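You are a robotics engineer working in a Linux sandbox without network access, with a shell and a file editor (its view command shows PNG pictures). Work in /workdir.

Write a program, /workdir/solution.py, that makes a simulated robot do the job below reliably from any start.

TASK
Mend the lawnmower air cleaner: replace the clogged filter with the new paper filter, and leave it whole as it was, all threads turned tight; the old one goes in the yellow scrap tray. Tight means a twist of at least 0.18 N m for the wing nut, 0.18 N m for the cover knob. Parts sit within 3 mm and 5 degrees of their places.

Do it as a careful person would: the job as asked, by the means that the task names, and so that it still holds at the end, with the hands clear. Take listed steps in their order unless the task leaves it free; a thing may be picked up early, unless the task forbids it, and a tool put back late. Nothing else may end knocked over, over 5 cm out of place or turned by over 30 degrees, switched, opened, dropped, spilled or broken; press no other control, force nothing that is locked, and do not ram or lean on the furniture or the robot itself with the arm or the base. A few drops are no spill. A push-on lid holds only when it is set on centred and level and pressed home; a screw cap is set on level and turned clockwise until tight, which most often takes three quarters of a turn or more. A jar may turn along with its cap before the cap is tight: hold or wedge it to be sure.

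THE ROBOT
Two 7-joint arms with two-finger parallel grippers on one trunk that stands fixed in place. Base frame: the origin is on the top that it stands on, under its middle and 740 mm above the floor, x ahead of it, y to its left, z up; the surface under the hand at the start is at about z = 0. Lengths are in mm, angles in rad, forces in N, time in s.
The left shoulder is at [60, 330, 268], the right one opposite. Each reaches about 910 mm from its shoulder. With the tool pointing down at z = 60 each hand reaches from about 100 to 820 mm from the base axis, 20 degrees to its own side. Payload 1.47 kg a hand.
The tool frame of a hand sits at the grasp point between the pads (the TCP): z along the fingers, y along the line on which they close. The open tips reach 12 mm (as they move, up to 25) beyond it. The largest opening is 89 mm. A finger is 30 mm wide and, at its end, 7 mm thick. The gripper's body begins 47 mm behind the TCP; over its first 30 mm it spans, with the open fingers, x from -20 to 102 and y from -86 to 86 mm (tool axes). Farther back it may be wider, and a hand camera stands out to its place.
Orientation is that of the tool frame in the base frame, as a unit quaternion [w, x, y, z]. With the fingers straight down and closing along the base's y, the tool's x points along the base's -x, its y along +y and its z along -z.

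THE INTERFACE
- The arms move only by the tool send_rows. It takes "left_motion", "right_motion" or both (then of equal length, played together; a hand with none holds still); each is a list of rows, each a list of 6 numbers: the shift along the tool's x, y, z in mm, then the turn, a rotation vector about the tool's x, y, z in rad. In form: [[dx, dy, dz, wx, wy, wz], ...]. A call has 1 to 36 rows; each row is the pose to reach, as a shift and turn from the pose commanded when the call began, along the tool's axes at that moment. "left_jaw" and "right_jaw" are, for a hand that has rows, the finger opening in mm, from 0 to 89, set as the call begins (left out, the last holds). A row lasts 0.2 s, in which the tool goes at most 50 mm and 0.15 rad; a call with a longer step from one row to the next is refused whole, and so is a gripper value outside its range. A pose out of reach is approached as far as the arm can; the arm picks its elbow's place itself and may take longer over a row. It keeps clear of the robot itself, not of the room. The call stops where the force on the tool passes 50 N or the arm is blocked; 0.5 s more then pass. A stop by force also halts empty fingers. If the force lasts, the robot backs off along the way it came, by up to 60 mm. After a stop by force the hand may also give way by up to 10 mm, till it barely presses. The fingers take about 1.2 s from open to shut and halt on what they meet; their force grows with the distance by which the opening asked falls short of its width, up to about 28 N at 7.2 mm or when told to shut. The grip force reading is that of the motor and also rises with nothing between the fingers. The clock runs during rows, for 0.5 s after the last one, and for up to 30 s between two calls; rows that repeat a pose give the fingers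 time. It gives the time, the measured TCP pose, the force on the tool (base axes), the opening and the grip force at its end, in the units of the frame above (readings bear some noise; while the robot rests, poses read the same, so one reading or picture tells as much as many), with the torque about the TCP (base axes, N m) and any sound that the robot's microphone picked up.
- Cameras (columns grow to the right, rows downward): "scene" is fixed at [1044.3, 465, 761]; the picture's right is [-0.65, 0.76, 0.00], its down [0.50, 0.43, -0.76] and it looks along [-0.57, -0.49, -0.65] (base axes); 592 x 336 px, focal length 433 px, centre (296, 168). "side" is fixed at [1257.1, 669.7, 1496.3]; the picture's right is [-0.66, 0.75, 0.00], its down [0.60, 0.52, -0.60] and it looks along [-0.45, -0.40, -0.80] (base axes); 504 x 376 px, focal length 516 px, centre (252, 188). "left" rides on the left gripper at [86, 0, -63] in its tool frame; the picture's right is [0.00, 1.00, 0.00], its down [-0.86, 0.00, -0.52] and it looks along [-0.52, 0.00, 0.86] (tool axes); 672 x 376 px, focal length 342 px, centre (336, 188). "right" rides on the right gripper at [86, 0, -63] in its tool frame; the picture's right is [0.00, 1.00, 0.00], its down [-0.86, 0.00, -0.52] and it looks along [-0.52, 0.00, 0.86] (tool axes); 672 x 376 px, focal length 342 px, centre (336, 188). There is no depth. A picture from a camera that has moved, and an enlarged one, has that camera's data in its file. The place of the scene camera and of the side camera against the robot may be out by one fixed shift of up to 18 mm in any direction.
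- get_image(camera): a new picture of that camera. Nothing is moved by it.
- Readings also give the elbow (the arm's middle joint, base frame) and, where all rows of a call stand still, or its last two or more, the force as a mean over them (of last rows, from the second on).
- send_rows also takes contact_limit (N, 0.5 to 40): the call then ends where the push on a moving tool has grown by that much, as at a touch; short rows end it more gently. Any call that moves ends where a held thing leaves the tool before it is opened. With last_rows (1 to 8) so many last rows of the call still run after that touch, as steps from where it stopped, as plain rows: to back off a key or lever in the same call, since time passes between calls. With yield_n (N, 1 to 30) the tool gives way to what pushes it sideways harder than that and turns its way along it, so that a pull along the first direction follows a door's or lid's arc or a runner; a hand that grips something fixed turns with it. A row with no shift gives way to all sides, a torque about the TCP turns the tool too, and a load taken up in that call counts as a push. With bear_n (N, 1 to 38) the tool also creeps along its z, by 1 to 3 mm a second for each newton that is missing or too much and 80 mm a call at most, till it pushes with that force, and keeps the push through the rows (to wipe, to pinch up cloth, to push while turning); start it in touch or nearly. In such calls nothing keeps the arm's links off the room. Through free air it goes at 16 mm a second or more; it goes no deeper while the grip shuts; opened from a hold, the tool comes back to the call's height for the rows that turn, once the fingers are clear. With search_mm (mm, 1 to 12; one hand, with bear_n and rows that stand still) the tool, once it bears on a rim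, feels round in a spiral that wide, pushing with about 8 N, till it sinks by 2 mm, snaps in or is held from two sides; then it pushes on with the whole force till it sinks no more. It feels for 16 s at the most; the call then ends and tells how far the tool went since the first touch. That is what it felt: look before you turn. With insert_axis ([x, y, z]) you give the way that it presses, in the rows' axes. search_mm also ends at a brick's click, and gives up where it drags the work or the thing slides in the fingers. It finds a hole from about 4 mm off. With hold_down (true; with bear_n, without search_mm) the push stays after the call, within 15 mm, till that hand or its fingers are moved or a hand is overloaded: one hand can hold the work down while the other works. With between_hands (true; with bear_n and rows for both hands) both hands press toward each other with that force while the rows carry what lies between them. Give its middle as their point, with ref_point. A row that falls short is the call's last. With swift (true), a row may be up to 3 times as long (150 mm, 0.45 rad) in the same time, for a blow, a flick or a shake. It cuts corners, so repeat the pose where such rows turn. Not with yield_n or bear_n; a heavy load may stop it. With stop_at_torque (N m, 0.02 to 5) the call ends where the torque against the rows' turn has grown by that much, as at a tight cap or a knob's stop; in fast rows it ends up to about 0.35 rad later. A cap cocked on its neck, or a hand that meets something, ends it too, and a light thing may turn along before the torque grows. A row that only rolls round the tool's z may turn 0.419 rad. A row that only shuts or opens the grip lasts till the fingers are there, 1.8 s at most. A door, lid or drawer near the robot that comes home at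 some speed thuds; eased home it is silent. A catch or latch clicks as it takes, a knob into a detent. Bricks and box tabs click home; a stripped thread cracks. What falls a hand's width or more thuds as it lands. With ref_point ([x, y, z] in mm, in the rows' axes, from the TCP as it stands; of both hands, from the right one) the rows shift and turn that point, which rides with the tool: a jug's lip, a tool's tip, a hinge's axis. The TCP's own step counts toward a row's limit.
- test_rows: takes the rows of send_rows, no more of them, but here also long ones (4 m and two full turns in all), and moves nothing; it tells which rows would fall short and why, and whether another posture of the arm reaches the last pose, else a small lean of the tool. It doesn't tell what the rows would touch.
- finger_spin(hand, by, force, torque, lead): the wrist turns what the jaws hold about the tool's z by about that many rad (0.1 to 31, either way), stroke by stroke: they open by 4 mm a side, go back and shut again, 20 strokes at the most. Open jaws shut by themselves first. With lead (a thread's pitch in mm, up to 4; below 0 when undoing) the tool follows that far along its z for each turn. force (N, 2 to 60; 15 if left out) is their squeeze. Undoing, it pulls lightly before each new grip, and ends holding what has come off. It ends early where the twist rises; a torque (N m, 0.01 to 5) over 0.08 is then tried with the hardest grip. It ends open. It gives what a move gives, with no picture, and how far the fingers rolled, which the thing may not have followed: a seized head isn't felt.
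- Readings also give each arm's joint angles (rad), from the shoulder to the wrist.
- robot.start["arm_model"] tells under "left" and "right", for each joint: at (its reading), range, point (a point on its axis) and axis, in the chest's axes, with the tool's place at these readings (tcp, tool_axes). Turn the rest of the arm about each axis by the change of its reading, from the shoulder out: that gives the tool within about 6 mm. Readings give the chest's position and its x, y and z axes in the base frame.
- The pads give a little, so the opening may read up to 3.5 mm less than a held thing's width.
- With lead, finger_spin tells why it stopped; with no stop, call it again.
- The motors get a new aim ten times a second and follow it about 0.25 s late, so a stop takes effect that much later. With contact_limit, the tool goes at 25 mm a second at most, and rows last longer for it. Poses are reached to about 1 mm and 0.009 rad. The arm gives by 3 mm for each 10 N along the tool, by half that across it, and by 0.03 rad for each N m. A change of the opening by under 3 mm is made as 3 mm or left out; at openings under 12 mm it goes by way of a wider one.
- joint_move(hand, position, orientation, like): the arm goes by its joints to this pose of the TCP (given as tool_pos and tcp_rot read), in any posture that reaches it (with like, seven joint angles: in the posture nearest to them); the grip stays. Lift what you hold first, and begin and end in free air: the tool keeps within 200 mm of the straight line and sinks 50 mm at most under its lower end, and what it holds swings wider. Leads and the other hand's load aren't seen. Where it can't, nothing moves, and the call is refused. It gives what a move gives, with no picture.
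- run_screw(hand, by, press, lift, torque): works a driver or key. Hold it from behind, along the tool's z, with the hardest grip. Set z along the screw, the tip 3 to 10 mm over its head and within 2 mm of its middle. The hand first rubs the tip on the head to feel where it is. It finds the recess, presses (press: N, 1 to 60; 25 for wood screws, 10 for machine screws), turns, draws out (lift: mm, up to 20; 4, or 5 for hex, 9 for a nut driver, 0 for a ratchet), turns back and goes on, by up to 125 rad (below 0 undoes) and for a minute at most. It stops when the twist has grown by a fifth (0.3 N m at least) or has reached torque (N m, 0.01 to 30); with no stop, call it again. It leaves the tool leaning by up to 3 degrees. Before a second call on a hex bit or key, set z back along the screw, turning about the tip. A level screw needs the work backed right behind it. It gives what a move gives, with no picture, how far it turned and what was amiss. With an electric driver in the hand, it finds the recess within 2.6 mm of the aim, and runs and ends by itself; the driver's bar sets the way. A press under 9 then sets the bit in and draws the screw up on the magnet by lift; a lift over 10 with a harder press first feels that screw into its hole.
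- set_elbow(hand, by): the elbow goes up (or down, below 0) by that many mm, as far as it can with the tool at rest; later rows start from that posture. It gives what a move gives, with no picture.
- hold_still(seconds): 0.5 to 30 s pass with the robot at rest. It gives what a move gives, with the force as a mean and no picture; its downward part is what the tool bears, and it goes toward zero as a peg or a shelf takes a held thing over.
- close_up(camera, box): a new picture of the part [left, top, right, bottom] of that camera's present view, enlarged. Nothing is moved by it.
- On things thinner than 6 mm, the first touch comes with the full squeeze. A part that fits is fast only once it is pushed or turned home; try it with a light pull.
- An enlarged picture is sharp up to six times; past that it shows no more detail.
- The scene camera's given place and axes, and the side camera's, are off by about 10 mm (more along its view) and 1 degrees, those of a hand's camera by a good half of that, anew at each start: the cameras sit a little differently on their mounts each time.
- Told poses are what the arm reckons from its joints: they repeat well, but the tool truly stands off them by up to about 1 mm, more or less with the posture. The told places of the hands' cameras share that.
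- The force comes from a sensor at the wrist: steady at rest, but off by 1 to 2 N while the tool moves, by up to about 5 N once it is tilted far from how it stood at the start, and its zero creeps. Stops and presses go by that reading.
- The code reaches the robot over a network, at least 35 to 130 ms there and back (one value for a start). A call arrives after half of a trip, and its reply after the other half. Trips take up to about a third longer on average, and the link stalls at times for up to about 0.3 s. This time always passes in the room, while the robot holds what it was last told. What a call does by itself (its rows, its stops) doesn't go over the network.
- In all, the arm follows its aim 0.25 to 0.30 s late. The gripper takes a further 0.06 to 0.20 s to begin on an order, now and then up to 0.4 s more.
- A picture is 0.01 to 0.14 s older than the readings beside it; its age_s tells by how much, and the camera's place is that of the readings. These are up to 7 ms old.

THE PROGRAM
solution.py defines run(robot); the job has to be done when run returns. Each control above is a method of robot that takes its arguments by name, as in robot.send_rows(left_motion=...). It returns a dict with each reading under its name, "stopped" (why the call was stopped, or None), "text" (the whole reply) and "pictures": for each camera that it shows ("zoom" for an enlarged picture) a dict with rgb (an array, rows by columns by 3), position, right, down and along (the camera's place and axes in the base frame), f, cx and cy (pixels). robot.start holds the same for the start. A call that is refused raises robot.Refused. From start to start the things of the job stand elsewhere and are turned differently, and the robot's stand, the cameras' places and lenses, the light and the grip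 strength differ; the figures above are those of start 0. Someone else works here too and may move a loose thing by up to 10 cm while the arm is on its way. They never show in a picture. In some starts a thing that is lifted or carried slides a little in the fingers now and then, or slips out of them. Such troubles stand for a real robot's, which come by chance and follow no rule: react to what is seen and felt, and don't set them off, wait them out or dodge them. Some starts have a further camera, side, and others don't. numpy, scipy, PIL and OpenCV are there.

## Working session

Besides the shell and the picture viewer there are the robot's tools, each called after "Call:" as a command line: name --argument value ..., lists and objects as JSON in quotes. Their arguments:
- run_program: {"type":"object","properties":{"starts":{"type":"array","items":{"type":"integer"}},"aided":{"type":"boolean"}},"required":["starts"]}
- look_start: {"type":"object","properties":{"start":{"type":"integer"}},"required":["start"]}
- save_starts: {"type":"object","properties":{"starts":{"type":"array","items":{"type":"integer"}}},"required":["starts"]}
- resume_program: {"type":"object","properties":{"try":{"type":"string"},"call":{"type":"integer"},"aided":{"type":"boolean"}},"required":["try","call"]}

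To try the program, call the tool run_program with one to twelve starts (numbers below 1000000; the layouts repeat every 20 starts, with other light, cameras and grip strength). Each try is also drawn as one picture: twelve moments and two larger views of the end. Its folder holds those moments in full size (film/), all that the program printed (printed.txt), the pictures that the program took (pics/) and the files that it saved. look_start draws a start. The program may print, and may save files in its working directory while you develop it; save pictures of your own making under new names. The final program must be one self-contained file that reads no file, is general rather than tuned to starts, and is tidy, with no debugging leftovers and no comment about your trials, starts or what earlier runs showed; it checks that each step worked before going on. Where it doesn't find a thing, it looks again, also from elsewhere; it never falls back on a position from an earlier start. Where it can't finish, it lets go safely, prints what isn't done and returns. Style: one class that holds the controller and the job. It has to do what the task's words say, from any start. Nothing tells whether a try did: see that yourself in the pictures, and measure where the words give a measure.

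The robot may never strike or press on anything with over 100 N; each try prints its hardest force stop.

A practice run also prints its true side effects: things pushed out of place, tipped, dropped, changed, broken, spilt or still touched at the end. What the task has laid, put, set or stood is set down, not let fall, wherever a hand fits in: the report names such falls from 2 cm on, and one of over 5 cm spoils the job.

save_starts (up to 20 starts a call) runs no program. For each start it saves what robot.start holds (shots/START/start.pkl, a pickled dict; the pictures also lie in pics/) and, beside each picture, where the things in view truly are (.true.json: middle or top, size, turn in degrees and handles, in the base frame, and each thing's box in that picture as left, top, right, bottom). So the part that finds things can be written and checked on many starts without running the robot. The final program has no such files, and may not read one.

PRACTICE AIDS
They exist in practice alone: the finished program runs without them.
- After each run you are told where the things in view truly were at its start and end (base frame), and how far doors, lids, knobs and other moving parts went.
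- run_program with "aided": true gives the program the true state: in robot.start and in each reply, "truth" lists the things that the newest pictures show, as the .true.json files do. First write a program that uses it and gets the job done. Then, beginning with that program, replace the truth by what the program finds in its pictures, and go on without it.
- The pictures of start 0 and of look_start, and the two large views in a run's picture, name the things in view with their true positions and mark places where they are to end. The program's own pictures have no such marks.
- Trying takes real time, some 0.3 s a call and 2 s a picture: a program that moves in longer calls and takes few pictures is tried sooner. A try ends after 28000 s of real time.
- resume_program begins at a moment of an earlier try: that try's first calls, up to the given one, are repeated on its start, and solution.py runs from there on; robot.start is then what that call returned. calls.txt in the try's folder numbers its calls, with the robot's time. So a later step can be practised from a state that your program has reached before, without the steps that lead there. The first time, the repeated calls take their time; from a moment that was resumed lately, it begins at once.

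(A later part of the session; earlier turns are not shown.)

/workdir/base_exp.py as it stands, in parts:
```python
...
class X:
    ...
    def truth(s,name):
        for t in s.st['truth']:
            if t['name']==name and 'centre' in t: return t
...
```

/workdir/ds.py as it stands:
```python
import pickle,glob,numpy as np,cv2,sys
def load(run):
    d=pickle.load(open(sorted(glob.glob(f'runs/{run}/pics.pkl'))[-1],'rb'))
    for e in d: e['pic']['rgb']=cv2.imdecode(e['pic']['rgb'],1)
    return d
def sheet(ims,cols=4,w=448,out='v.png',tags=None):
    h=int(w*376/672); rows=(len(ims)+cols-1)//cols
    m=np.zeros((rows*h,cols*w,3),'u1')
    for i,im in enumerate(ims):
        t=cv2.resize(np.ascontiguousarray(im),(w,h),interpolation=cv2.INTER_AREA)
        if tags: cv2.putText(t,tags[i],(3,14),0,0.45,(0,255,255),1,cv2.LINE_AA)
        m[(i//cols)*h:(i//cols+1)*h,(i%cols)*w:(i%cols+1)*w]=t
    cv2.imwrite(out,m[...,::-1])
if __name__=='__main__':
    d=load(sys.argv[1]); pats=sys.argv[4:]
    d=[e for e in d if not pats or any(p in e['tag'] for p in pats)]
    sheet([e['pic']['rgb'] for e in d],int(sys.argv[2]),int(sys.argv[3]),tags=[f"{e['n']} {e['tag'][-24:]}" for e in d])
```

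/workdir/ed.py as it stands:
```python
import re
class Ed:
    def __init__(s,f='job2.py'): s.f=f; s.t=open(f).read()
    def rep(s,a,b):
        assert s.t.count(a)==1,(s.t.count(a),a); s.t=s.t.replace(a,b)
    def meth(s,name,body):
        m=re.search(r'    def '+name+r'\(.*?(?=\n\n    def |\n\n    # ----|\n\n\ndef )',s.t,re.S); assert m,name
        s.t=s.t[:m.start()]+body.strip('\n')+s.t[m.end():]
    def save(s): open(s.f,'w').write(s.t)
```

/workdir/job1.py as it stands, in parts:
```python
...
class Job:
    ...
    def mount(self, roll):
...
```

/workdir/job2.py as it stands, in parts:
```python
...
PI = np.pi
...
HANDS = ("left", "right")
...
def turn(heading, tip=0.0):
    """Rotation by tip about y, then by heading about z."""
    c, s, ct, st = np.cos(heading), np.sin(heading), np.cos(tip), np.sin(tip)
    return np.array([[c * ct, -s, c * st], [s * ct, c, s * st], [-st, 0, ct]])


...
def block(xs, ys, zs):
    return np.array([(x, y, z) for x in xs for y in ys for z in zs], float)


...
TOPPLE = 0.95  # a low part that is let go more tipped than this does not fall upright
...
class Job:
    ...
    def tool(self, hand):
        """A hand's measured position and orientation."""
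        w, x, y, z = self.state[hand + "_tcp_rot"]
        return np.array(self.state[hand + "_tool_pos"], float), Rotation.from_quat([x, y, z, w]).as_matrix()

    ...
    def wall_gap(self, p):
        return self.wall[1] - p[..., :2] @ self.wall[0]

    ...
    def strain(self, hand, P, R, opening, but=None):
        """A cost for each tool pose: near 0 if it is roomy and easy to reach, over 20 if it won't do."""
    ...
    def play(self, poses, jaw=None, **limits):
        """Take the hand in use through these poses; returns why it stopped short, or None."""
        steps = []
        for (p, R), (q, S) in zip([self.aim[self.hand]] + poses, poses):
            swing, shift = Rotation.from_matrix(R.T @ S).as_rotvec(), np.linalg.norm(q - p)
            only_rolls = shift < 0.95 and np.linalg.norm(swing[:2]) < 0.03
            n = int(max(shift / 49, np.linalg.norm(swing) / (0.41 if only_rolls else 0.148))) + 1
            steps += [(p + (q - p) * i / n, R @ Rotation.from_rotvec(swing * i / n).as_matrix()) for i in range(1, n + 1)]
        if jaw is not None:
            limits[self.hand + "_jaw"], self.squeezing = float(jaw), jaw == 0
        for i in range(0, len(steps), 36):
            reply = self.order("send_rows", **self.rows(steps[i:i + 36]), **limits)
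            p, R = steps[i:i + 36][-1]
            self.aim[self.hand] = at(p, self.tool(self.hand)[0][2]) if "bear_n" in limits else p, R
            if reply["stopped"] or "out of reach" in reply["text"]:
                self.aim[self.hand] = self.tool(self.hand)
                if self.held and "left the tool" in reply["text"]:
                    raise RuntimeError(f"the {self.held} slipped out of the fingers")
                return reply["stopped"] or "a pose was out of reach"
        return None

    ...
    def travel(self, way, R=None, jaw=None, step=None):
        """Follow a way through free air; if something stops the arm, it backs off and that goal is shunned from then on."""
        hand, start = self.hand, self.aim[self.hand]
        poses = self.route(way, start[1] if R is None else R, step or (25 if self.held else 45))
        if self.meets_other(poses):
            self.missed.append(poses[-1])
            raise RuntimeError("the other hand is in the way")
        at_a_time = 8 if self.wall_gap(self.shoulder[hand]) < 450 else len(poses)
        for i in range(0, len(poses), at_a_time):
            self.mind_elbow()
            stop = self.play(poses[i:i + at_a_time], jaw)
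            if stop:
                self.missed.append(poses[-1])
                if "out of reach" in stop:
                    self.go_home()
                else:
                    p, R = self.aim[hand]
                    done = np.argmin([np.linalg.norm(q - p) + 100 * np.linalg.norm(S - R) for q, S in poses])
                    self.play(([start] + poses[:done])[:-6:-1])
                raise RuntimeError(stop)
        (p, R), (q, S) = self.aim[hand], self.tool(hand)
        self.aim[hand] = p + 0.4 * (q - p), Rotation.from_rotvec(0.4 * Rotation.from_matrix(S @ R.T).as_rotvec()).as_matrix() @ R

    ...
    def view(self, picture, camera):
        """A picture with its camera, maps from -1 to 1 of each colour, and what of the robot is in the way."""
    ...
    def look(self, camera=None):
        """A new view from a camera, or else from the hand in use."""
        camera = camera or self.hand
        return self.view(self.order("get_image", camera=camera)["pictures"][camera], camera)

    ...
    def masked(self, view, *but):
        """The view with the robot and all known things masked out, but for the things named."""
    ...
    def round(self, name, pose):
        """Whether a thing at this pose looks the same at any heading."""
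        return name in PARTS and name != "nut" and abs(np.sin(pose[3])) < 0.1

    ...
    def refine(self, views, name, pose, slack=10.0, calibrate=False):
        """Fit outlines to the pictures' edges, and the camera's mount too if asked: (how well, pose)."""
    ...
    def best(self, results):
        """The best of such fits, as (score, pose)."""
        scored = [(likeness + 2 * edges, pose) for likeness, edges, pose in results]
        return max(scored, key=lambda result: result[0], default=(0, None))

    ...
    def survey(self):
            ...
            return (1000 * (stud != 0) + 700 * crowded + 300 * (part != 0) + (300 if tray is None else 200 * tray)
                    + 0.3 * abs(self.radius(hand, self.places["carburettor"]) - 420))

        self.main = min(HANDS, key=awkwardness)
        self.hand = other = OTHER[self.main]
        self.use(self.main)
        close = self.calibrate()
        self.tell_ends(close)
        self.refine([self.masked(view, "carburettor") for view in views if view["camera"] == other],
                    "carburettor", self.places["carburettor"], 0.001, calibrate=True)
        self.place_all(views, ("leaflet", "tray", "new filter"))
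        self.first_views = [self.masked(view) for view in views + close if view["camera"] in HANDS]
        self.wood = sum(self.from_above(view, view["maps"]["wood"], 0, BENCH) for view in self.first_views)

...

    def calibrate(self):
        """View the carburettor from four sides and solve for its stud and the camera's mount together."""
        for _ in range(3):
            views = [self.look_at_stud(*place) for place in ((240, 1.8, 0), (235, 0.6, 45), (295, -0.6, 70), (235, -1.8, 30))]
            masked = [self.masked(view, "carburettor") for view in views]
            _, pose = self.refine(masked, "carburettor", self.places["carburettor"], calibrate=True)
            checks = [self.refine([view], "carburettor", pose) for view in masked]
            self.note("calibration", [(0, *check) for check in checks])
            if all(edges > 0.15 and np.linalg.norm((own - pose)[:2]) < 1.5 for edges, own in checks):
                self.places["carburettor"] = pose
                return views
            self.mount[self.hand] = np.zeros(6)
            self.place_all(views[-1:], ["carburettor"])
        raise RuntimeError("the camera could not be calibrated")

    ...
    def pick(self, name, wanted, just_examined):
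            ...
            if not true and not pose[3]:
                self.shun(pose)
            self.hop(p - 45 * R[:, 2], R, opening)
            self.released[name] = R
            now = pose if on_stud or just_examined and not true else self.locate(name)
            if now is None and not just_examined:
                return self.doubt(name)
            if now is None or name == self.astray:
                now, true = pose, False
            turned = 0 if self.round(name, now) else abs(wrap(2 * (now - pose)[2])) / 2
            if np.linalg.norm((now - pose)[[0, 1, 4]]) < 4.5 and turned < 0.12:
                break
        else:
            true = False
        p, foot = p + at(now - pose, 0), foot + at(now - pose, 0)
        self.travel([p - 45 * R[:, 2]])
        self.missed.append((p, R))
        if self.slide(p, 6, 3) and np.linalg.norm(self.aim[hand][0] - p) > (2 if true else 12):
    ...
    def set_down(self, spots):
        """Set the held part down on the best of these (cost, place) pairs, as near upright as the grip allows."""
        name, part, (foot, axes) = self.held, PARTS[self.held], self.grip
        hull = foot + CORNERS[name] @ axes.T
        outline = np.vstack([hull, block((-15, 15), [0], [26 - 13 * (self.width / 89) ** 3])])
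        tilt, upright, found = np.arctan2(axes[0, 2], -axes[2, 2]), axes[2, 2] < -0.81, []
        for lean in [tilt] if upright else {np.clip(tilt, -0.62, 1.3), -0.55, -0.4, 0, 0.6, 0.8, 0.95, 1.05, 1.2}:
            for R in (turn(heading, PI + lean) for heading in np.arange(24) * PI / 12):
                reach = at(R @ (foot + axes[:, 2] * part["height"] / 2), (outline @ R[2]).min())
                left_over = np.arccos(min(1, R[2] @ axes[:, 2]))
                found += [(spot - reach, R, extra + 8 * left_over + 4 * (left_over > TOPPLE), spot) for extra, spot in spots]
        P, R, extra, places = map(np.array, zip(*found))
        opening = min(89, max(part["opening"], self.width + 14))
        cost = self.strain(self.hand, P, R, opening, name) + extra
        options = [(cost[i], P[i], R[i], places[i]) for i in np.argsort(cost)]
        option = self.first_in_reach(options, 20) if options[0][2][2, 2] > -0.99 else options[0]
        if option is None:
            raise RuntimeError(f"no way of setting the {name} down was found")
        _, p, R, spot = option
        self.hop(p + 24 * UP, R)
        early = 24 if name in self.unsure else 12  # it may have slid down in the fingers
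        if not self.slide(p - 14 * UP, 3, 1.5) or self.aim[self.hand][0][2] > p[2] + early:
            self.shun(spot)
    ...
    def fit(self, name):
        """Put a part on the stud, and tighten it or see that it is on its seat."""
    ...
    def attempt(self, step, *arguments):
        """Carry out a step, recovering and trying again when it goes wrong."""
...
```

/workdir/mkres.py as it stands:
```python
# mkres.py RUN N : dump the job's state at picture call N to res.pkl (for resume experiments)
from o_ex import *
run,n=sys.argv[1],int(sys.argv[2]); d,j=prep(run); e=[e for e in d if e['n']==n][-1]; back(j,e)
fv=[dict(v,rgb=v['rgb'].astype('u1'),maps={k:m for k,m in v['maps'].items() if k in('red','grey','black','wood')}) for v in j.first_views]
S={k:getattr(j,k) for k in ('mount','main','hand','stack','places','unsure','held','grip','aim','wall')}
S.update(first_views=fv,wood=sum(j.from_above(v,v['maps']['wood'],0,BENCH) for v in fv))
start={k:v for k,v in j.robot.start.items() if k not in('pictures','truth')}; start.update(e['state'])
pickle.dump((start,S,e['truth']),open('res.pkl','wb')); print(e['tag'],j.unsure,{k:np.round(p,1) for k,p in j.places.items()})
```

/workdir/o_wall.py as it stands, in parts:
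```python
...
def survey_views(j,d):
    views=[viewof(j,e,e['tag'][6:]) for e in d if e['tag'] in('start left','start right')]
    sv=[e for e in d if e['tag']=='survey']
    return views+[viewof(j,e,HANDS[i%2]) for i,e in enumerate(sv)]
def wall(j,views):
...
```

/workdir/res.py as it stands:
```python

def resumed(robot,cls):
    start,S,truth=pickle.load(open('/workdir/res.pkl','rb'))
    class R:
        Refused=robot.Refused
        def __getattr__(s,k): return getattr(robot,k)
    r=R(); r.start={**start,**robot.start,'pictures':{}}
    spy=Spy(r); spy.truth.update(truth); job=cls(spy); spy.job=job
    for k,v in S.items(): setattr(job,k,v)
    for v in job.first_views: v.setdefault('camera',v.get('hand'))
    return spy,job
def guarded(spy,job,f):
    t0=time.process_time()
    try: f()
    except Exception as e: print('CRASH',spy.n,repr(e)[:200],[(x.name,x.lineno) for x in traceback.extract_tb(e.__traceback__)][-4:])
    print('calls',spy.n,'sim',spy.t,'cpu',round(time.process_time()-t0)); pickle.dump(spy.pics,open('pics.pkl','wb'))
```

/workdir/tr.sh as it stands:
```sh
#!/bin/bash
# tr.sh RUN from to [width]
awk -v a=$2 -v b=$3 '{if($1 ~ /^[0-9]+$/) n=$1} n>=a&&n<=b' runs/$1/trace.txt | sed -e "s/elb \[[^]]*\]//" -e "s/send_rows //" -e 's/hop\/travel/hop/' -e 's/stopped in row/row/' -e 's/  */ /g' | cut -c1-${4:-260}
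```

```bash
cd /workdir && grep -v "SLID" runs/070_start439/printed.txt | cut -c1-200 | head -30; grep -n "fetch/pick/shut/jaws\|set_down/jaws\|NOTE nut" runs/070_start439/trace.txt | sed -e "s/elb \[[^]]*\]//" -e "s/send_rows //" -e 's/  */ /g' | cut -c1-250 | sed -n '40,75p'
```

```text
  at call 139 remove/set_down/hop/travel Trouble: the nut slipped out of the fingers.
  at call 416 remove/fetch/set_down/hop/travel Trouble: the nut slipped out of the fingers.
  at call 458 remove/fetch/set_down/hop/travel Trouble: the nut slipped out of the fingers.
  at call 807 remove/fetch Trouble: the nut could not be taken properly.
The nut is tight at 0.33 N m.
The knob is tight at 0.36 N m.
The new filter is fitted, both threads are tight and the old filter is in the tray.
main right calls 1317 sim 2426.3 cpu 201
513: NOTE nut 0.43 0.19 d[ 0. -4.2] h131/46.0 tip0.0 z0 | 0.41 0.19 d[ 0.3 -4. ] h328/46.0 tip1.6 z0 | 0.41 0.20 d[ 2.6 -1.1] h156/46.0 tip-1.6 z0 | 0.40 0.21 d[ 2.1 -4.4] h295/46.0 tip-1.6 z0
514: NOTE nut 0.35 0.08 d[ -14.1 -161.3] h131/46.0 tip-1.6 z12 | 0.35 0.08 d[ -14.6 -159.4] h114/46.0 tip0.0 z12 | 0.35 0.08 d[ -11.8 -161.3] h348/46.0 tip1.6 z12 | 0.33 0.10 d[ -16.9 -164.9] h342/46.0 tip2.3 z12
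515: NOTE nut 0.18 0.12 d[ 44. 110.6] h131/46.0 tip0.0 z0 | 0.19 0.15 d[ 32.4 105.5] h140/46.0 tip-1.6 z0 | 0.17 0.13 d[ 41. 117.8] h296/46.0 tip1.6 z0 | 0.12 0.10 d[ 39.2 101.8] h308/46.0 tip2.3 z0
516: NOTE nut 0.15 0.15 d[ 29.4 160.3] h298/46.0 tip1.6 z0 | 0.13 0.11 d[ 34.8 155.1] h133/46.0 tip0.0 z0 | 0.10 0.11 d[ 26.7 148.9] h-61/46.0 tip2.3 z0 | 0.10 0.12 d[ 22.4 153.3] h106/46.0 tip-1.6 z0
517: NOTE nut 0.20 0.15 d[ 9.4 139.9] h281/46.0 tip1.6 z0 | 0.21 0.13 d[ 2.6 122.6] h135/46.0 tip0.0 z0 | 0.13 0.10 d[ 8.9 132.6] h255/46.0 tip1.6 z0 | 0.17 0.13 d[ 1.9 124.1] h125/46.0 tip-1.6 z0
527: NOTE nut -1.00 0.12 d[ -29.9 -172.3] h388/46.0 tip0.0 z130
533: NOTE nut 0.17 0.03 d[-223.2 190.5] h72/46.0 tip0.0 z0 | 0.18 0.03 d[-215.3 188.1] h134/46.0 tip-1.6 z0 | 0.18 0.04 d[-215.5 188.7] h136/46.0 tip-1.6 z0 | 0.15 0.03 d[-208.6 192.3] h270/46.0 tip1.6 z0
534: NOTE nut 0.57 0.30 d[ 2.6 -3.2] h134/46.0 tip0.0 z0 | 0.44 0.29 d[-0.4 -1.2] h133/46.0 tip2.3 z0 | 0.42 0.25 d[ 1.3 -3.5] h294/46.0 tip-1.6 z0 | 0.41 0.23 d[ 0.7 -1.6] h144/46.0 tip1.6 z0
535: NOTE nut 0.39 0.04 d[-118.9 284.9] h-60/46.0 tip1.6 z0 | 0.31 0.04 d[-104. 299.3] h302/46.0 tip1.6 z0 | 0.31 0.04 d[-112.5 294.1] h290/46.0 tip1.6 z0 | 0.32 0.03 d[-116.1 291.1] h134/46.0 tip0.0 z0
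536: NOTE nut 0.14 0.07 d[ 12.4 -166.6] h355/46.0 tip1.6 z12 | 0.18 0.10 d[ 1.4 -155.3] h128/46.0 tip0.0 z12 | 0.17 0.10 d[ 7.8 -159.8] h241/46.0 tip-1.6 z12 | 0.17 0.10 d[ 7.8 -159.9] h246/46.0 tip-1.6 z12
537: NOTE nut -0.07 0.04 d[-288.7 256.3] h-7/46.0 tip0.0 z0 | -0.06 0.03 d[-289.7 245.1] h131/46.0 tip-1.6 z0 | -0.07 0.03 d[-284.3 246.3] h289/46.0 tip1.6 z0 | -0.09 0.05 d[-292.4 263.8] h45/46.0 tip1.6 z0
552: NOTE nut 0.44 0.30 d[-0.5 -0.3] h136/46.0 tip2.3 z0 | 0.40 0.16 d[-1.2 -0.7] h322/46.0 tip-1.6 z0 | 0.39 0.17 d[ 0.1 -3. ] h126/46.0 tip0.0 z0 | 0.39 0.17 d[-0.2 -0.7] h132/46.0 tip1.6 z0 | 0.36 0.16 d[ 2.5 -1.6] h304/46.0 tip2.3 z0 | 0.36 0.16 
558:495 942.3 r fetch/pick/shut/jaws [288.7 233.3 25.1] lean 0.0 q [ 0.6 0.9 -1.5] F [-0.6, 0.4, 1.1] Tz 0.01 w 34.0 None 
564:501 952.8 r remove/fetch/set_down/jaws [314.1 226.7 26.1] lean 0.95 q [ 1.2 1.8 -2.4] F [-1.0, 2.3, 2.2] Tz 0.23 w 48.0 nut in-hand [-2. -0. 32.] tilt 131 yaw 75.0 
584: NOTE nut 0.44 0.19 d[ 3.4 -0.7] h161/75.0 tip0.0 z0 | 0.44 0.19 d[ 3.4 -0.7] h-30/75.0 tip0.0 z0 | 0.41 0.26 d[-1.2 -0.5] h165/75.0 tip2.3 z0 | 0.41 0.26 d[-0.8 -0.6] h165/75.0 tip2.3 z0 | 0.41 0.26 d[-0.9 -0.6] h165/75.0 tip2.3 z0 | 0.41 0.26 d
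593:529 1000.9 r fetch/pick/shut/jaws [288.2 232.8 25.5] lean 0.0 q [ 0.6 0.9 -2.1] F [-0.7, 0.3, 0.9] Tz 0.01 w 34.0 None 
599:535 1011.9 r remove/fetch/set_down/jaws [314.7 226.8 26.2] lean 0.95 q [ 1.2 1.7 -2.4] F [-0.9, 2.6, 1.7] Tz 0.28 w 48.0 nut in-hand [-2. -0. 32.] tilt 131 yaw 75.0 
619: NOTE nut 0.44 0.18 d[-0.1 -2.1] h164/75.0 tip0.0 z0 | 0.42 0.29 d[-0.7 -0.3] h165/75.0 tip2.3 z0 | 0.42 0.29 d[-0.5 -0.2] h164/75.0 tip2.3 z0 | 0.38 0.16 d[-1.5 -0.1] h-7/75.0 tip-1.6 z0 | 0.37 0.18 d[ 4.1 -1.4] h344/75.0 tip2.3 z0 | 0.37 0.15 d
628:563 1059.4 r fetch/pick/shut/jaws [288.9 232.8 24.5] lean 0.0 q [ 0.6 0.9 -2.1] F [-0.8, 0.4, 0.3] Tz 0.01 w 34.0 None 
634:569 1070.5 r remove/fetch/set_down/jaws [313.7 226.7 26.2] lean 0.95 q [ 1.2 1.7 -2.4] F [-0.7, 2.5, 1.6] Tz 0.27 w 48.0 nut in-hand [-2. -0. 32.] tilt 131 yaw 75.0 
654: NOTE nut 0.46 0.18 d[0.7 0.9] h166/75.0 tip0.0 z0 | 0.46 0.18 d[0.8 0.8] h-14/75.0 tip0.0 z0 | 0.42 0.29 d[-0.3 -0.2] h165/75.0 tip2.3 z0 | 0.42 0.29 d[-0.3 -0.2] h165/75.0 tip2.3 z0 | 0.42 0.29 d[-0.3 -0.2] h164/75.0 tip2.3 z0 | 0.42 0.29 d[-0.
663:597 1119.8 r fetch/pick/shut/jaws [288.8 232.8 25. ] lean 0.0 q [ 0.6 0.9 -2.1] F [-0.3, 0.2, 0.8] Tz 0.02 w 34.0 None 
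669:603 1130.7 r remove/fetch/set_down/jaws [314. 226.3 26.3] lean 0.94 q [ 1.2 1.7 -2.4] F [-0.9, 1.9, 1.9] Tz 0.21 w 48.0 nut in-hand [-2. 0. 32.] tilt 131 yaw 75.0 
689: NOTE nut 0.45 0.17 d[ 3.5 -1.5] h-17/75.0 tip0.0 z0 | 0.45 0.17 d[ 0.3 -2.5] h165/75.0 tip0.0 z0 | 0.42 0.28 d[-0.5 -0.8] h165/75.0 tip2.3 z0 | 0.42 0.28 d[-0.6 -0.8] h165/75.0 tip2.3 z0 | 0.42 0.28 d[-0.6 -0.8] h165/75.0 tip2.3 z0 | 0.42 0.28 d
698:631 1178.5 r fetch/pick/shut/jaws [288.4 232.4 25.5] lean 0.0 q [ 0.6 0.9 -2.1] F [-0.6, -0.2, 1.2] Tz 0.03 w 34.0 None 
704:637 1189.6 r remove/fetch/set_down/jaws [314.8 226.1 26.2] lean 0.95 q [ 1.2 1.7 -2.4] F [-0.7, 2.4, 2.2] Tz 0.28 w 48.0 nut in-hand [-2. 0. 32.] tilt 131 yaw 75.0 
724: NOTE nut 0.44 0.18 d[ 3.5 -1.6] h-10/75.0 tip0.0 z0 | 0.42 0.27 d[-0.7 -0.9] h164/75.0 tip2.3 z0 | 0.42 0.28 d[-0.7 -0.9] h164/75.0 tip2.3 z0 | 0.38 0.17 d[-1.4 -0.5] h-7/75.0 tip-1.6 z0 | 0.37 0.18 d[ 4.6 -1.9] h345/75.0 tip2.3 z0 | 0.37 0.15 d
733:665 1237.1 r fetch/pick/shut/jaws [289.4 232.1 25. ] lean 0.0 q [ 0.7 0.9 -2.1] F [-0.3, 0.3, 0.7] Tz 0.01 w 34.0 None 
739:671 1248.0 r remove/fetch/set_down/jaws [314.7 226.8 26.3] lean 0.95 q [ 1.2 1.7 -2.4] F [-0.4, 2.0, 1.8] Tz 0.22 w 48.0 nut in-hand [-2. 1. 33.] tilt 131 yaw 74.0 
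759: NOTE nut 0.46 0.17 d[ 3.8 -2.2] h161/74.0 tip0.0 z0 | 0.46 0.18 d[ 3.8 -2.3] h162/74.0 tip0.0 z0 | 0.42 0.29 d[-0.3 -1.3] h164/74.0 tip2.3 z0 | 0.42 0.29 d[-0.3 -1.3] h163/74.0 tip2.3 z0 | 0.42 0.29 d[-0.3 -1.2] h163/74.0 tip2.3 z0 | 0.42 0.29 d
768:699 1294.2 r fetch/pick/shut/jaws [288.8 232.8 25.1] lean 0.0 q [ 0.6 0.9 -2. ] F [-0.8, 0.2, 0.3] Tz 0.01 w 34.0 None 
774:705 1304.9 r remove/fetch/set_down/jaws [314.2 226.3 26.2] lean 0.95 q [ 1.2 1.7 -2.4] F [-0.5, 2.4, 1.7] Tz 0.27 w 48.0 nut in-hand [-2. 0. 32.] tilt 131 yaw 75.0 
794: NOTE nut 0.44 0.18 d[0.7 0.9] h-13/75.0 tip0.0 z0 | 0.44 0.18 d[0.7 1. ] h-13/75.0 tip0.0 z0 | 0.42 0.29 d[-0.3 -0.3] h164/75.0 tip2.3 z0 | 0.42 0.28 d[-0.4 -0.4] h164/75.0 tip2.3 z0 | 0.42 0.29 d[-0.3 -0.3] h164/75.0 tip2.3 z0 | 0.41 0.29 d[-0.
802:732 1351.1 r fetch/pick/shut/jaws [298.7 227.9 25.1] lean 0.0 q [ 0.7 0.9 -1.8] F [-1.1, -0.1, 1.5] Tz 0.02 w 36.0 None 
808:738 1362.0 r remove/fetch/set_down/jaws [320.4 224.5 26.2] lean 0.95 q [ 1.2 1.7 -2.4] F [-1.1, 2.7, 1.8] Tz 0.28 w 50.4 nut in-hand [ 2. 3. 37.] tilt 131 yaw 70.0 
828: NOTE nut 0.44 0.18 d[ 0.3 -3.6] h160/70.0 tip0.0 z0 | 0.42 0.29 d[-0.4 -1.2] h160/70.0 tip2.3 z0 | 0.42 0.29 d[-0.4 -1.2] h160/70.0 tip2.3 z0 | 0.38 0.18 d[ 4.5 -2.8] h-20/70.0 tip2.3 z0 | 0.38 0.18 d[ 4.5 -2.8] h340/70.0 tip2.3 z0 | 0.37 0.18 d
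```

```bash
cd /workdir && python - <<'EOF'
import re,glob,numpy as np
for f in sorted(glob.glob('runs/0[567]*/trace.txt')):
    n=int(f.split('start')[1].split('/')[0])
    t=open(f).read()
    w=re.findall(r'NOTE wall \(array\(\[ *([-\d.e]+) *, *([-\d.e]+) *\]\), np.float64\(([\d.]+)',t)
    if not w: continue
    a,b,c=map(float,w[-1]); 
    if c-(a*60-b*330)>450 and c-(a*60+b*330)>450: continue
    g=[]
    for l in t.split('\n'):
        m=re.search(r'elb \[([^\]]*)\]',l)
        if m:
            e=np.array(m.group(1).split(),float); g.append((c-a*e[0]-b*e[1],int(l.split()[0])))
    g=[x for x in g if x[1]>12]
    print(f[5:18],n%20,'shoulder gap',round(min(c-(a*60-b*330),c-(a*60+b*330))),[(round(x),k) for x,k in sorted(g)[:4]],t.count('set_elbow'),'leant' in t)
EOF
```

```text
054_start202/ 2 shoulder gap 304 [(191, 329), (194, 290), (199, 268), (204, 284)] 9 False
054_start205/ 5 shoulder gap 148 [(119, 216), (119, 217), (119, 220), (119, 221)] 58 True
055_start200/ 0 shoulder gap 149 [(177, 200), (178, 301), (178, 646), (201, 199)] 8 False
055_start202/ 2 shoulder gap 304 [(371, 45), (372, 59), (376, 52), (377, 24)] 0 True
055_start205/ 5 shoulder gap 148 [(114, 363), (114, 364), (114, 365), (114, 366)] 30 False
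055_start206/ 6 shoulder gap 144 [(153, 220), (154, 201), (154, 202), (154, 203)] 17 True
055_start212/ 12 shoulder gap 349 [(195, 169), (217, 95), (247, 204), (252, 490)] 3 False
055_start216/ 16 shoulder gap 349 [(163, 92), (165, 90), (181, 412), (198, 95)] 6 False
058_start300/ 0 shoulder gap 150 [(220, 262), (257, 18), (268, 16), (277, 15)] 4 False
058_start302/ 2 shoulder gap 294 [(612, 142), (612, 143), (617, 144), (630, 139)] 0 False
058_start306/ 6 shoulder gap 154 [(163, 140), (163, 141), (163, 142), (163, 191)] 26 False
058_start308/ 8 shoulder gap 346 [(179, 211), (235, 210), (256, 328), (258, 329)] 4 False
059_start305/ 5 shoulder gap 148 [(248, 260), (287, 158), (290, 160), (290, 161)] 4 False
059_start308/ 8 shoulder gap 345 [(347, 204), (355, 303), (355, 304), (362, 203)] 2 False
060_start308/ 8 shoulder gap 346 [(675, 141), (675, 142), (680, 133), (680, 134)] 0 False
060_start312/ 12 shoulder gap 352 [(192, 276), (192, 277), (194, 279), (194, 280)] 2 False
060_start315/ 15 shoulder gap 352 [(143, 1175), (143, 407), (144, 1240), (144, 472)] 39 False
060_start316/ 16 shoulder gap 348 [(187, 270), (187, 279), (187, 280), (187, 271)] 1 False
060_start319/ 19 shoulder gap 349 [(133, 237), (215, 239), (221, 213), (221, 214)] 3 False
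060_start322/ 2 shoulder gap 298 [(609, 141), (609, 142), (614, 143), (616, 144)] 0 False
060_start325/ 5 shoulder gap 133 [(237, 307), (261, 18), (265, 19), (270, 315)] 4 False
060_start328/ 8 shoulder gap 353 [(684, 133), (684, 134), (687, 144), (687, 145)] 0 False
064_start400/ 0 shoulder gap 149 [(168, 22), (168, 24), (168, 25), (168, 26)] 36 False
064_start402/ 2 shoulder gap 297 [(606, 141), (606, 142), (612, 143), (612, 144)] 0 False
064_start405/ 5 shoulder gap 148 [(172, 22), (172, 24), (172, 25), (172, 26)] 39 False
064_start406/ 6 shoulder gap 151 [(160, 137), (160, 138), (160, 139), (200, 140)] 10 False
064_start408/ 8 shoulder gap 346 [(676, 141), (676, 142), (681, 133), (681, 134)] 0 False
065_start412/ 12 shoulder gap 353 [(159, 304), (202, 305), (211, 310), (226, 308)] 4 False
065_start415/ 15 shoulder gap 351 [(143, 251), (154, 221), (155, 219), (155, 222)] 5 False
065_start416/ 16 shoulder gap 352 [(195, 267), (197, 268), (199, 288), (200, 270)] 1 False
065_start419/ 19 shoulder gap 344 [(673, 142), (673, 143), (675, 119), (676, 118)] 0 False
067_start502/ 2 shoulder gap 297 [(610, 142), (611, 143), (616, 144), (616, 145)] 0 False
070_start426/ 6 shoulder gap 148 [(156, 144), (156, 145), (156, 146), (221, 172)] 10 False
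070_start439/ 19 shoulder gap 354 [(159, 1243), (204, 1300), (206, 1301), (209, 1285)] 4 False
070_start502/ 2 shoulder gap 298 [(609, 146), (609, 147), (615, 148), (631, 143)] 0 False
070_start505/ 5 shoulder gap 155 [(120, 66), (143, 62), (144, 63), (144, 64)] 93 True
```

```bash
cd /workdir && cat > p43.py <<'EOF'
from ed import Ed
e=Ed()
e.rep('''        self.refine([self.masked(view, "carburettor") for view in views if view["camera"] == other],
                    "carburettor", self.places["carburettor"], 0.001, calibrate=True)
''','''        self.fit_mount([self.masked(view, "carburettor") for view in views if view["camera"] == other], 0.001)
''')
e.rep('''    def calibrate(self):
''','''    def fit_mount(self, views, slack):
        """Solve for a camera's mount from several first guesses; returns the carburettor's pose that goes with the best."""
        camera, fits = views[0]["camera"], []
        for shift in block([0], (-6, 0, 6), (-10, 0, 10, 20)):
            self.mount[camera] = np.append(shift, np.zeros(3))
            fits.append((*self.refine(views, "carburettor", self.places["carburettor"], slack, calibrate=True), self.mount[camera]))
        _, pose, self.mount[camera] = max(fits, key=lambda fit: fit[0])
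        return pose

    def calibrate(self):
''')
e.rep('''            _, pose = self.refine(masked, "carburettor", self.places["carburettor"], calibrate=True)
''','''            pose = self.fit_mount(masked, 10.0)
''')
e.rep('''                now, true = pose, False
''','''                now, true = pose, true and now is None and self.regrips > 2  # by then the earlier views have to do
''')
e.rep('''        at_a_time = 8 if self.wall_gap(self.shoulder[hand]) < 450 else len(poses)
''','''        room = self.wall_gap(self.shoulder[hand])
        at_a_time = max(4, int(room / 42)) if room < 450 else len(poses)
''')
e.rep('''            for R in (turn(heading, PI + lean) for heading in np.arange(24) * PI / 12):
                reach''','''            for heading in np.arange(24) * PI / 12:
                R, back = turn(heading, PI + lean), turn(heading, PI - 0.45 * np.sign(tilt))
                reach''')
e.rep('''                found += [(spot - reach, R, extra + 8 * left_over + 4 * (left_over > TOPPLE), spot) for extra, spot in spots]
        P, R, extra, places = map(np.array, zip(*found))
        opening = min(89, max(part["opening"], self.width + 14))
        cost = self.strain(self.hand, P, R, opening, name) + extra
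''','''                found += [(spot - reach, R, back, extra + 8 * left_over, left_over > TOPPLE, spot) for extra, spot in spots]
        P, R, back, extra, topples, places = map(np.array, zip(*found))
        opening = min(89, max(part["opening"], self.width + 14))
        cost = self.strain(self.hand, P, R, opening, name) + extra
        if topples.any():  # it will then have to be taken again, with the hand leaning the other way
            cost += topples * (4 + np.minimum(12, self.strain(self.hand, places - 35 * back[..., 2], back, opening, name)))
''')
e.save()
EOF
python p43.py && python -c "import job2" && python - <<'EOF'
import ds
d=ds.load('070_start439')
print([(e['n'],e['tag'].split('/')[-2]) for e in d if 500<e['n']<565])
EOF
sed -n 520,532p runs/070_start439/calls.txt; ./tr.sh 070_start439 515 530 150
```

```text
[(508, 'look_around'), (513, 'look_around'), (520, 'look_around'), (542, 'look_around'), (547, 'look_around'), (554, 'look_around')]
520 978.5 s get_image
521 984.4 s test_rows
522 986.7 s send_rows
523 989.0 s send_rows
524 991.3 s send_rows
525 993.6 s send_rows
526 994.7 s send_rows
527 995.5 s send_rows
528 999.4 s send_rows
529 1000.9 s send_rows
530 1002.0 s send_rows
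531 1002.5 s test_rows
532 1005.0 s send_rows
515 970.5 r examine/look_around/hop [286.7 222.3 120. ] lean 0.0 q [ 0.8 1.2 -1.7] F [-0.9, 0.5, 0.6] Tz 0.0 w 88.8 None 
516 972.7 r examine/look_around/hop [294.8 218.9 120.4] lean 0.0 q [ 0.9 1.3 -0.7] F [-0.8, 0.7, 1.0] Tz 0.0 w 88.8 None 
517 975.0 r examine/look_around/hop [301.3 216.5 120.4] lean 0.0 q [1. 1.4 0.4] F [-0.4, 0.6, 0.9] Tz 0.01 w 88.8 None 
518 977.3 r examine/look_around/hop [308.9 213.8 120.3] lean 0.0 q [1.1 1.4 1.4] F [-0.6, 0.1, 0.7] Tz 0.01 w 88.8 None 
519 978.4 r examine/look_around/hop [310.5 212.9 119.6] lean 0.0 q [1. 1.4 1.6] F [-0.9, 0.4, 0.5] Tz 0.01 w 88.8 None 
520 get_image fetch/examine/look_around/look taken
 NOTE nut 0.44 0.19 d[ 3.4 -0.7] h161/75.0 tip0.0 z0 | 0.44 0.19 d[ 3.4 -0.7] h-30/75.0 tip0.0 z0 | 0.41 0.26 d[-1.2 -0.5] h165/75.0 tip2.3 z0 | 0.41 
521 test_rows fetch/pick/first_in_reach/reaches every row is in reach
522 986.7 r fetch/pick/hop [305.1 217.9 119.8] lean 0.0 q [0.9 1.3 0.7] F [-0.3, 0.6, 1.0] Tz 0.01 w 53.6 None 
523 989.0 r fetch/pick/hop [298.5 223.4 120.3] lean 0.0 q [ 0.8 1.2 -0.3] F [-0.4, 0.3, 0.9] Tz 0.01 w 53.6 None 
524 991.3 r fetch/pick/hop [293. 227.7 119.8] lean 0.0 q [ 0.7 1.1 -1.2] F [-0.6, 0.0, 0.6] Tz 0.01 w 53.6 None 
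525 993.6 r fetch/pick/hop [288.1 232.1 107.7] lean 0.0 q [ 0.5 1.1 -2. ] F [-0.6, 0.1, 0.8] Tz 0.01 w 53.6 None 
526 994.7 r fetch/pick/hop [288.5 232. 70.1] lean 0.0 q [ 0.6 1. -2. ] F [-0.6, 0.8, 0.2] Tz 0.01 w 53.6 None 
527 995.5 r remove/fetch/pick/travel [288.3 232.1 70.6] lean 0.0 q [ 0.6 1. -2. ] F [-0.5, 0.8, 0.1] Tz 0.01 w 53.6 None 
528 999.4 r remove/fetch/pick/slide [288.5 232.8 25.4] lean 0.0 q [ 0.6 0.9 -2.1] F [-0.3, 0.3, 1.1] Tz 0.01 w 53.6 None 
529 1000.9 r fetch/pick/shut/jaws [288.2 232.8 25.5] lean 0.0 q [ 0.6 0.9 -2.1] F [-0.7, 0.3, 0.9] Tz 0.01 w 34.0 None 
530 1002.0 r pick/lift/<genexpr>/slide [287.9 233.4 35. ] lean 0.0 q [ 0.6 0.9 -2.1] F [-0.4, 0.7, 0.3] Tz 0.01 w 34.0 nut in-hand [-2. 0. 19.] tilt 1
```

```bash
cd /workdir && sed -i "s/views=\[viewof(j,e,e\['tag'\]\[6:\]) for e in d if e\['tag'\] in('start left','start right')\]/views=[viewof(j,e,e['tag'][6:]) for e in d if e['tag'] in('start left','start right')]/" o_wall.py && python - <<'EOF'
import re
t=open('o_wall.py').read()
t=t.replace("""    sv=[e for e in d if e['tag']=='survey']
""","""    sv=[e for e in d if e['tag']=='survey'] or [e for e in d if e['tag'].startswith('survey/<listcomp>') or e['tag']=='survey/look'][len([e for e in d if e['tag'].startswith('start')]):]
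""")
open('o_wall.py','w').write(t)
import ds
print([(e['n'],e['tag']) for e in ds.load('070_start439')][:14])
EOF
python mkres.py 070_start439 520 && cat > x8.py <<'EOF'

def run(robot):
    spy,j=resumed(robot,Watched)
    j.aim={h:j.tool(h) for h in HANDS}
    def f():
        j.attempt(j.remove,'nut'); j.look(); print(spy.truth['nut']['centre'],spy.truth['nut']['tilt'])
    guarded(spy,j,f)
EOF
cat job2.py dbg2.py res.py x8.py > solution.py
```

```text
[(0, 'start scene'), (0, 'start right'), (0, 'start left'), (0, 'start side'), (1, 'survey/look'), (2, 'survey/look'), (3, 'survey/look'), (4, 'survey/look'), (9, 'survey/look'), (10, 'survey/look'), (15, 'survey/calibrate/look_at_stud/look'), (18, 'survey/calibrate/look_at_stud/look'), (21, 'survey/calibrate/look_at_stud/look'), (24, 'survey/calibrate/look_at_stud/look')]
fetch/examine/look_around/look {'nut': array([300., 230.,   0.])} {'leaflet': array([ 572.4, -104.8,   -2.3,    0. ,    0. ]), 'carburettor': array([260.2,  60.8,   4.7,   0. ,   0. ]), 'tray': array([514. , 146.8,   0.8,   0. ,   0. ]), 'new filter': array([ 202.1, -180.2,    0. ,    0. ,    0. ]), 'knob': array([410. ,  20.9,   1.8,   0. ,   0. ]), 'cover': array([ 309. , -129.3,   -1.8,    0. ,    0. ]), 'nut': array([300. , 230. ,   2.9,   1.6,   0. ])}
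```

Call:
resume_program --try "070_start439" --call 520 --aided true

```text
start 439: the program ran to its end; ended at 1114 s after 85 calls; force stops 0; side effects: none; picture: runs/071_start439/film.png
truly, at the start (base frame, mm): mower carburettor middle [260.0, 61.0, 84.0], turned -88.0 degrees; paper filter middle [203.0, -181.0, 26.0], turned -144.0 degrees; air filter cover middle [260.0, 61.0, 113.0], turned -88.0 degrees; cover knob middle [260.0, 61.0, 163.0], turned -88.0 degrees; yellow scrap tray top [515.0, 150.0, 4.0], turned -135.0 degrees; leaflet middle [574.0, -105.0, 133.0], turned -130.0 degrees; pliers middle [282.0, 355.0, 8.0], turned -137.0 degrees; yellow scrap tray middle [515.0, 150.0, 18.0], turned -135.0 degrees
truly, at the end (base frame, mm): mower carburettor middle [260.0, 61.0, 84.0], turned -88.0 degrees; paper filter middle [203.0, -181.0, 26.0], turned -144.0 degrees; air filter cover middle [309.0, -129.0, 41.0], turned -102.0 degrees; wing nut middle [300.0, 230.0, 7.0], turned 76.0 degrees; cover knob middle [410.0, 21.0, 10.0], turned -56.0 degrees; yellow scrap tray top [515.0, 150.0, 4.0], turned -135.0 degrees; pliers middle [282.0, 355.0, 8.0], turned -137.0 degrees; yellow scrap tray middle [515.0, 150.0, 18.0], turned -135.0 degrees; leaflet middle [574.0, -105.0, 133.0], turned -130.0 degrees
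   SLID nut [-2.  1. 19.] [-4. -2. 22.] w 48.0 call 22 1014.3 remove/fetch/set_down/jaws
   SLID nut [-1.  1. 18.] [-13.   1.  15.] w 46.8 call 51 1060.0 remove/fetch/set_down/jaws
[300.0, 230.0, 7.0] 0
calls 85 sim 1113.7 cpu 15
```

```bash
cd /workdir && cp job2.py job2_p43.py && cat job2.py dbg2.py > solution.py && python -c "import solution"
```

```text
(no output)
```

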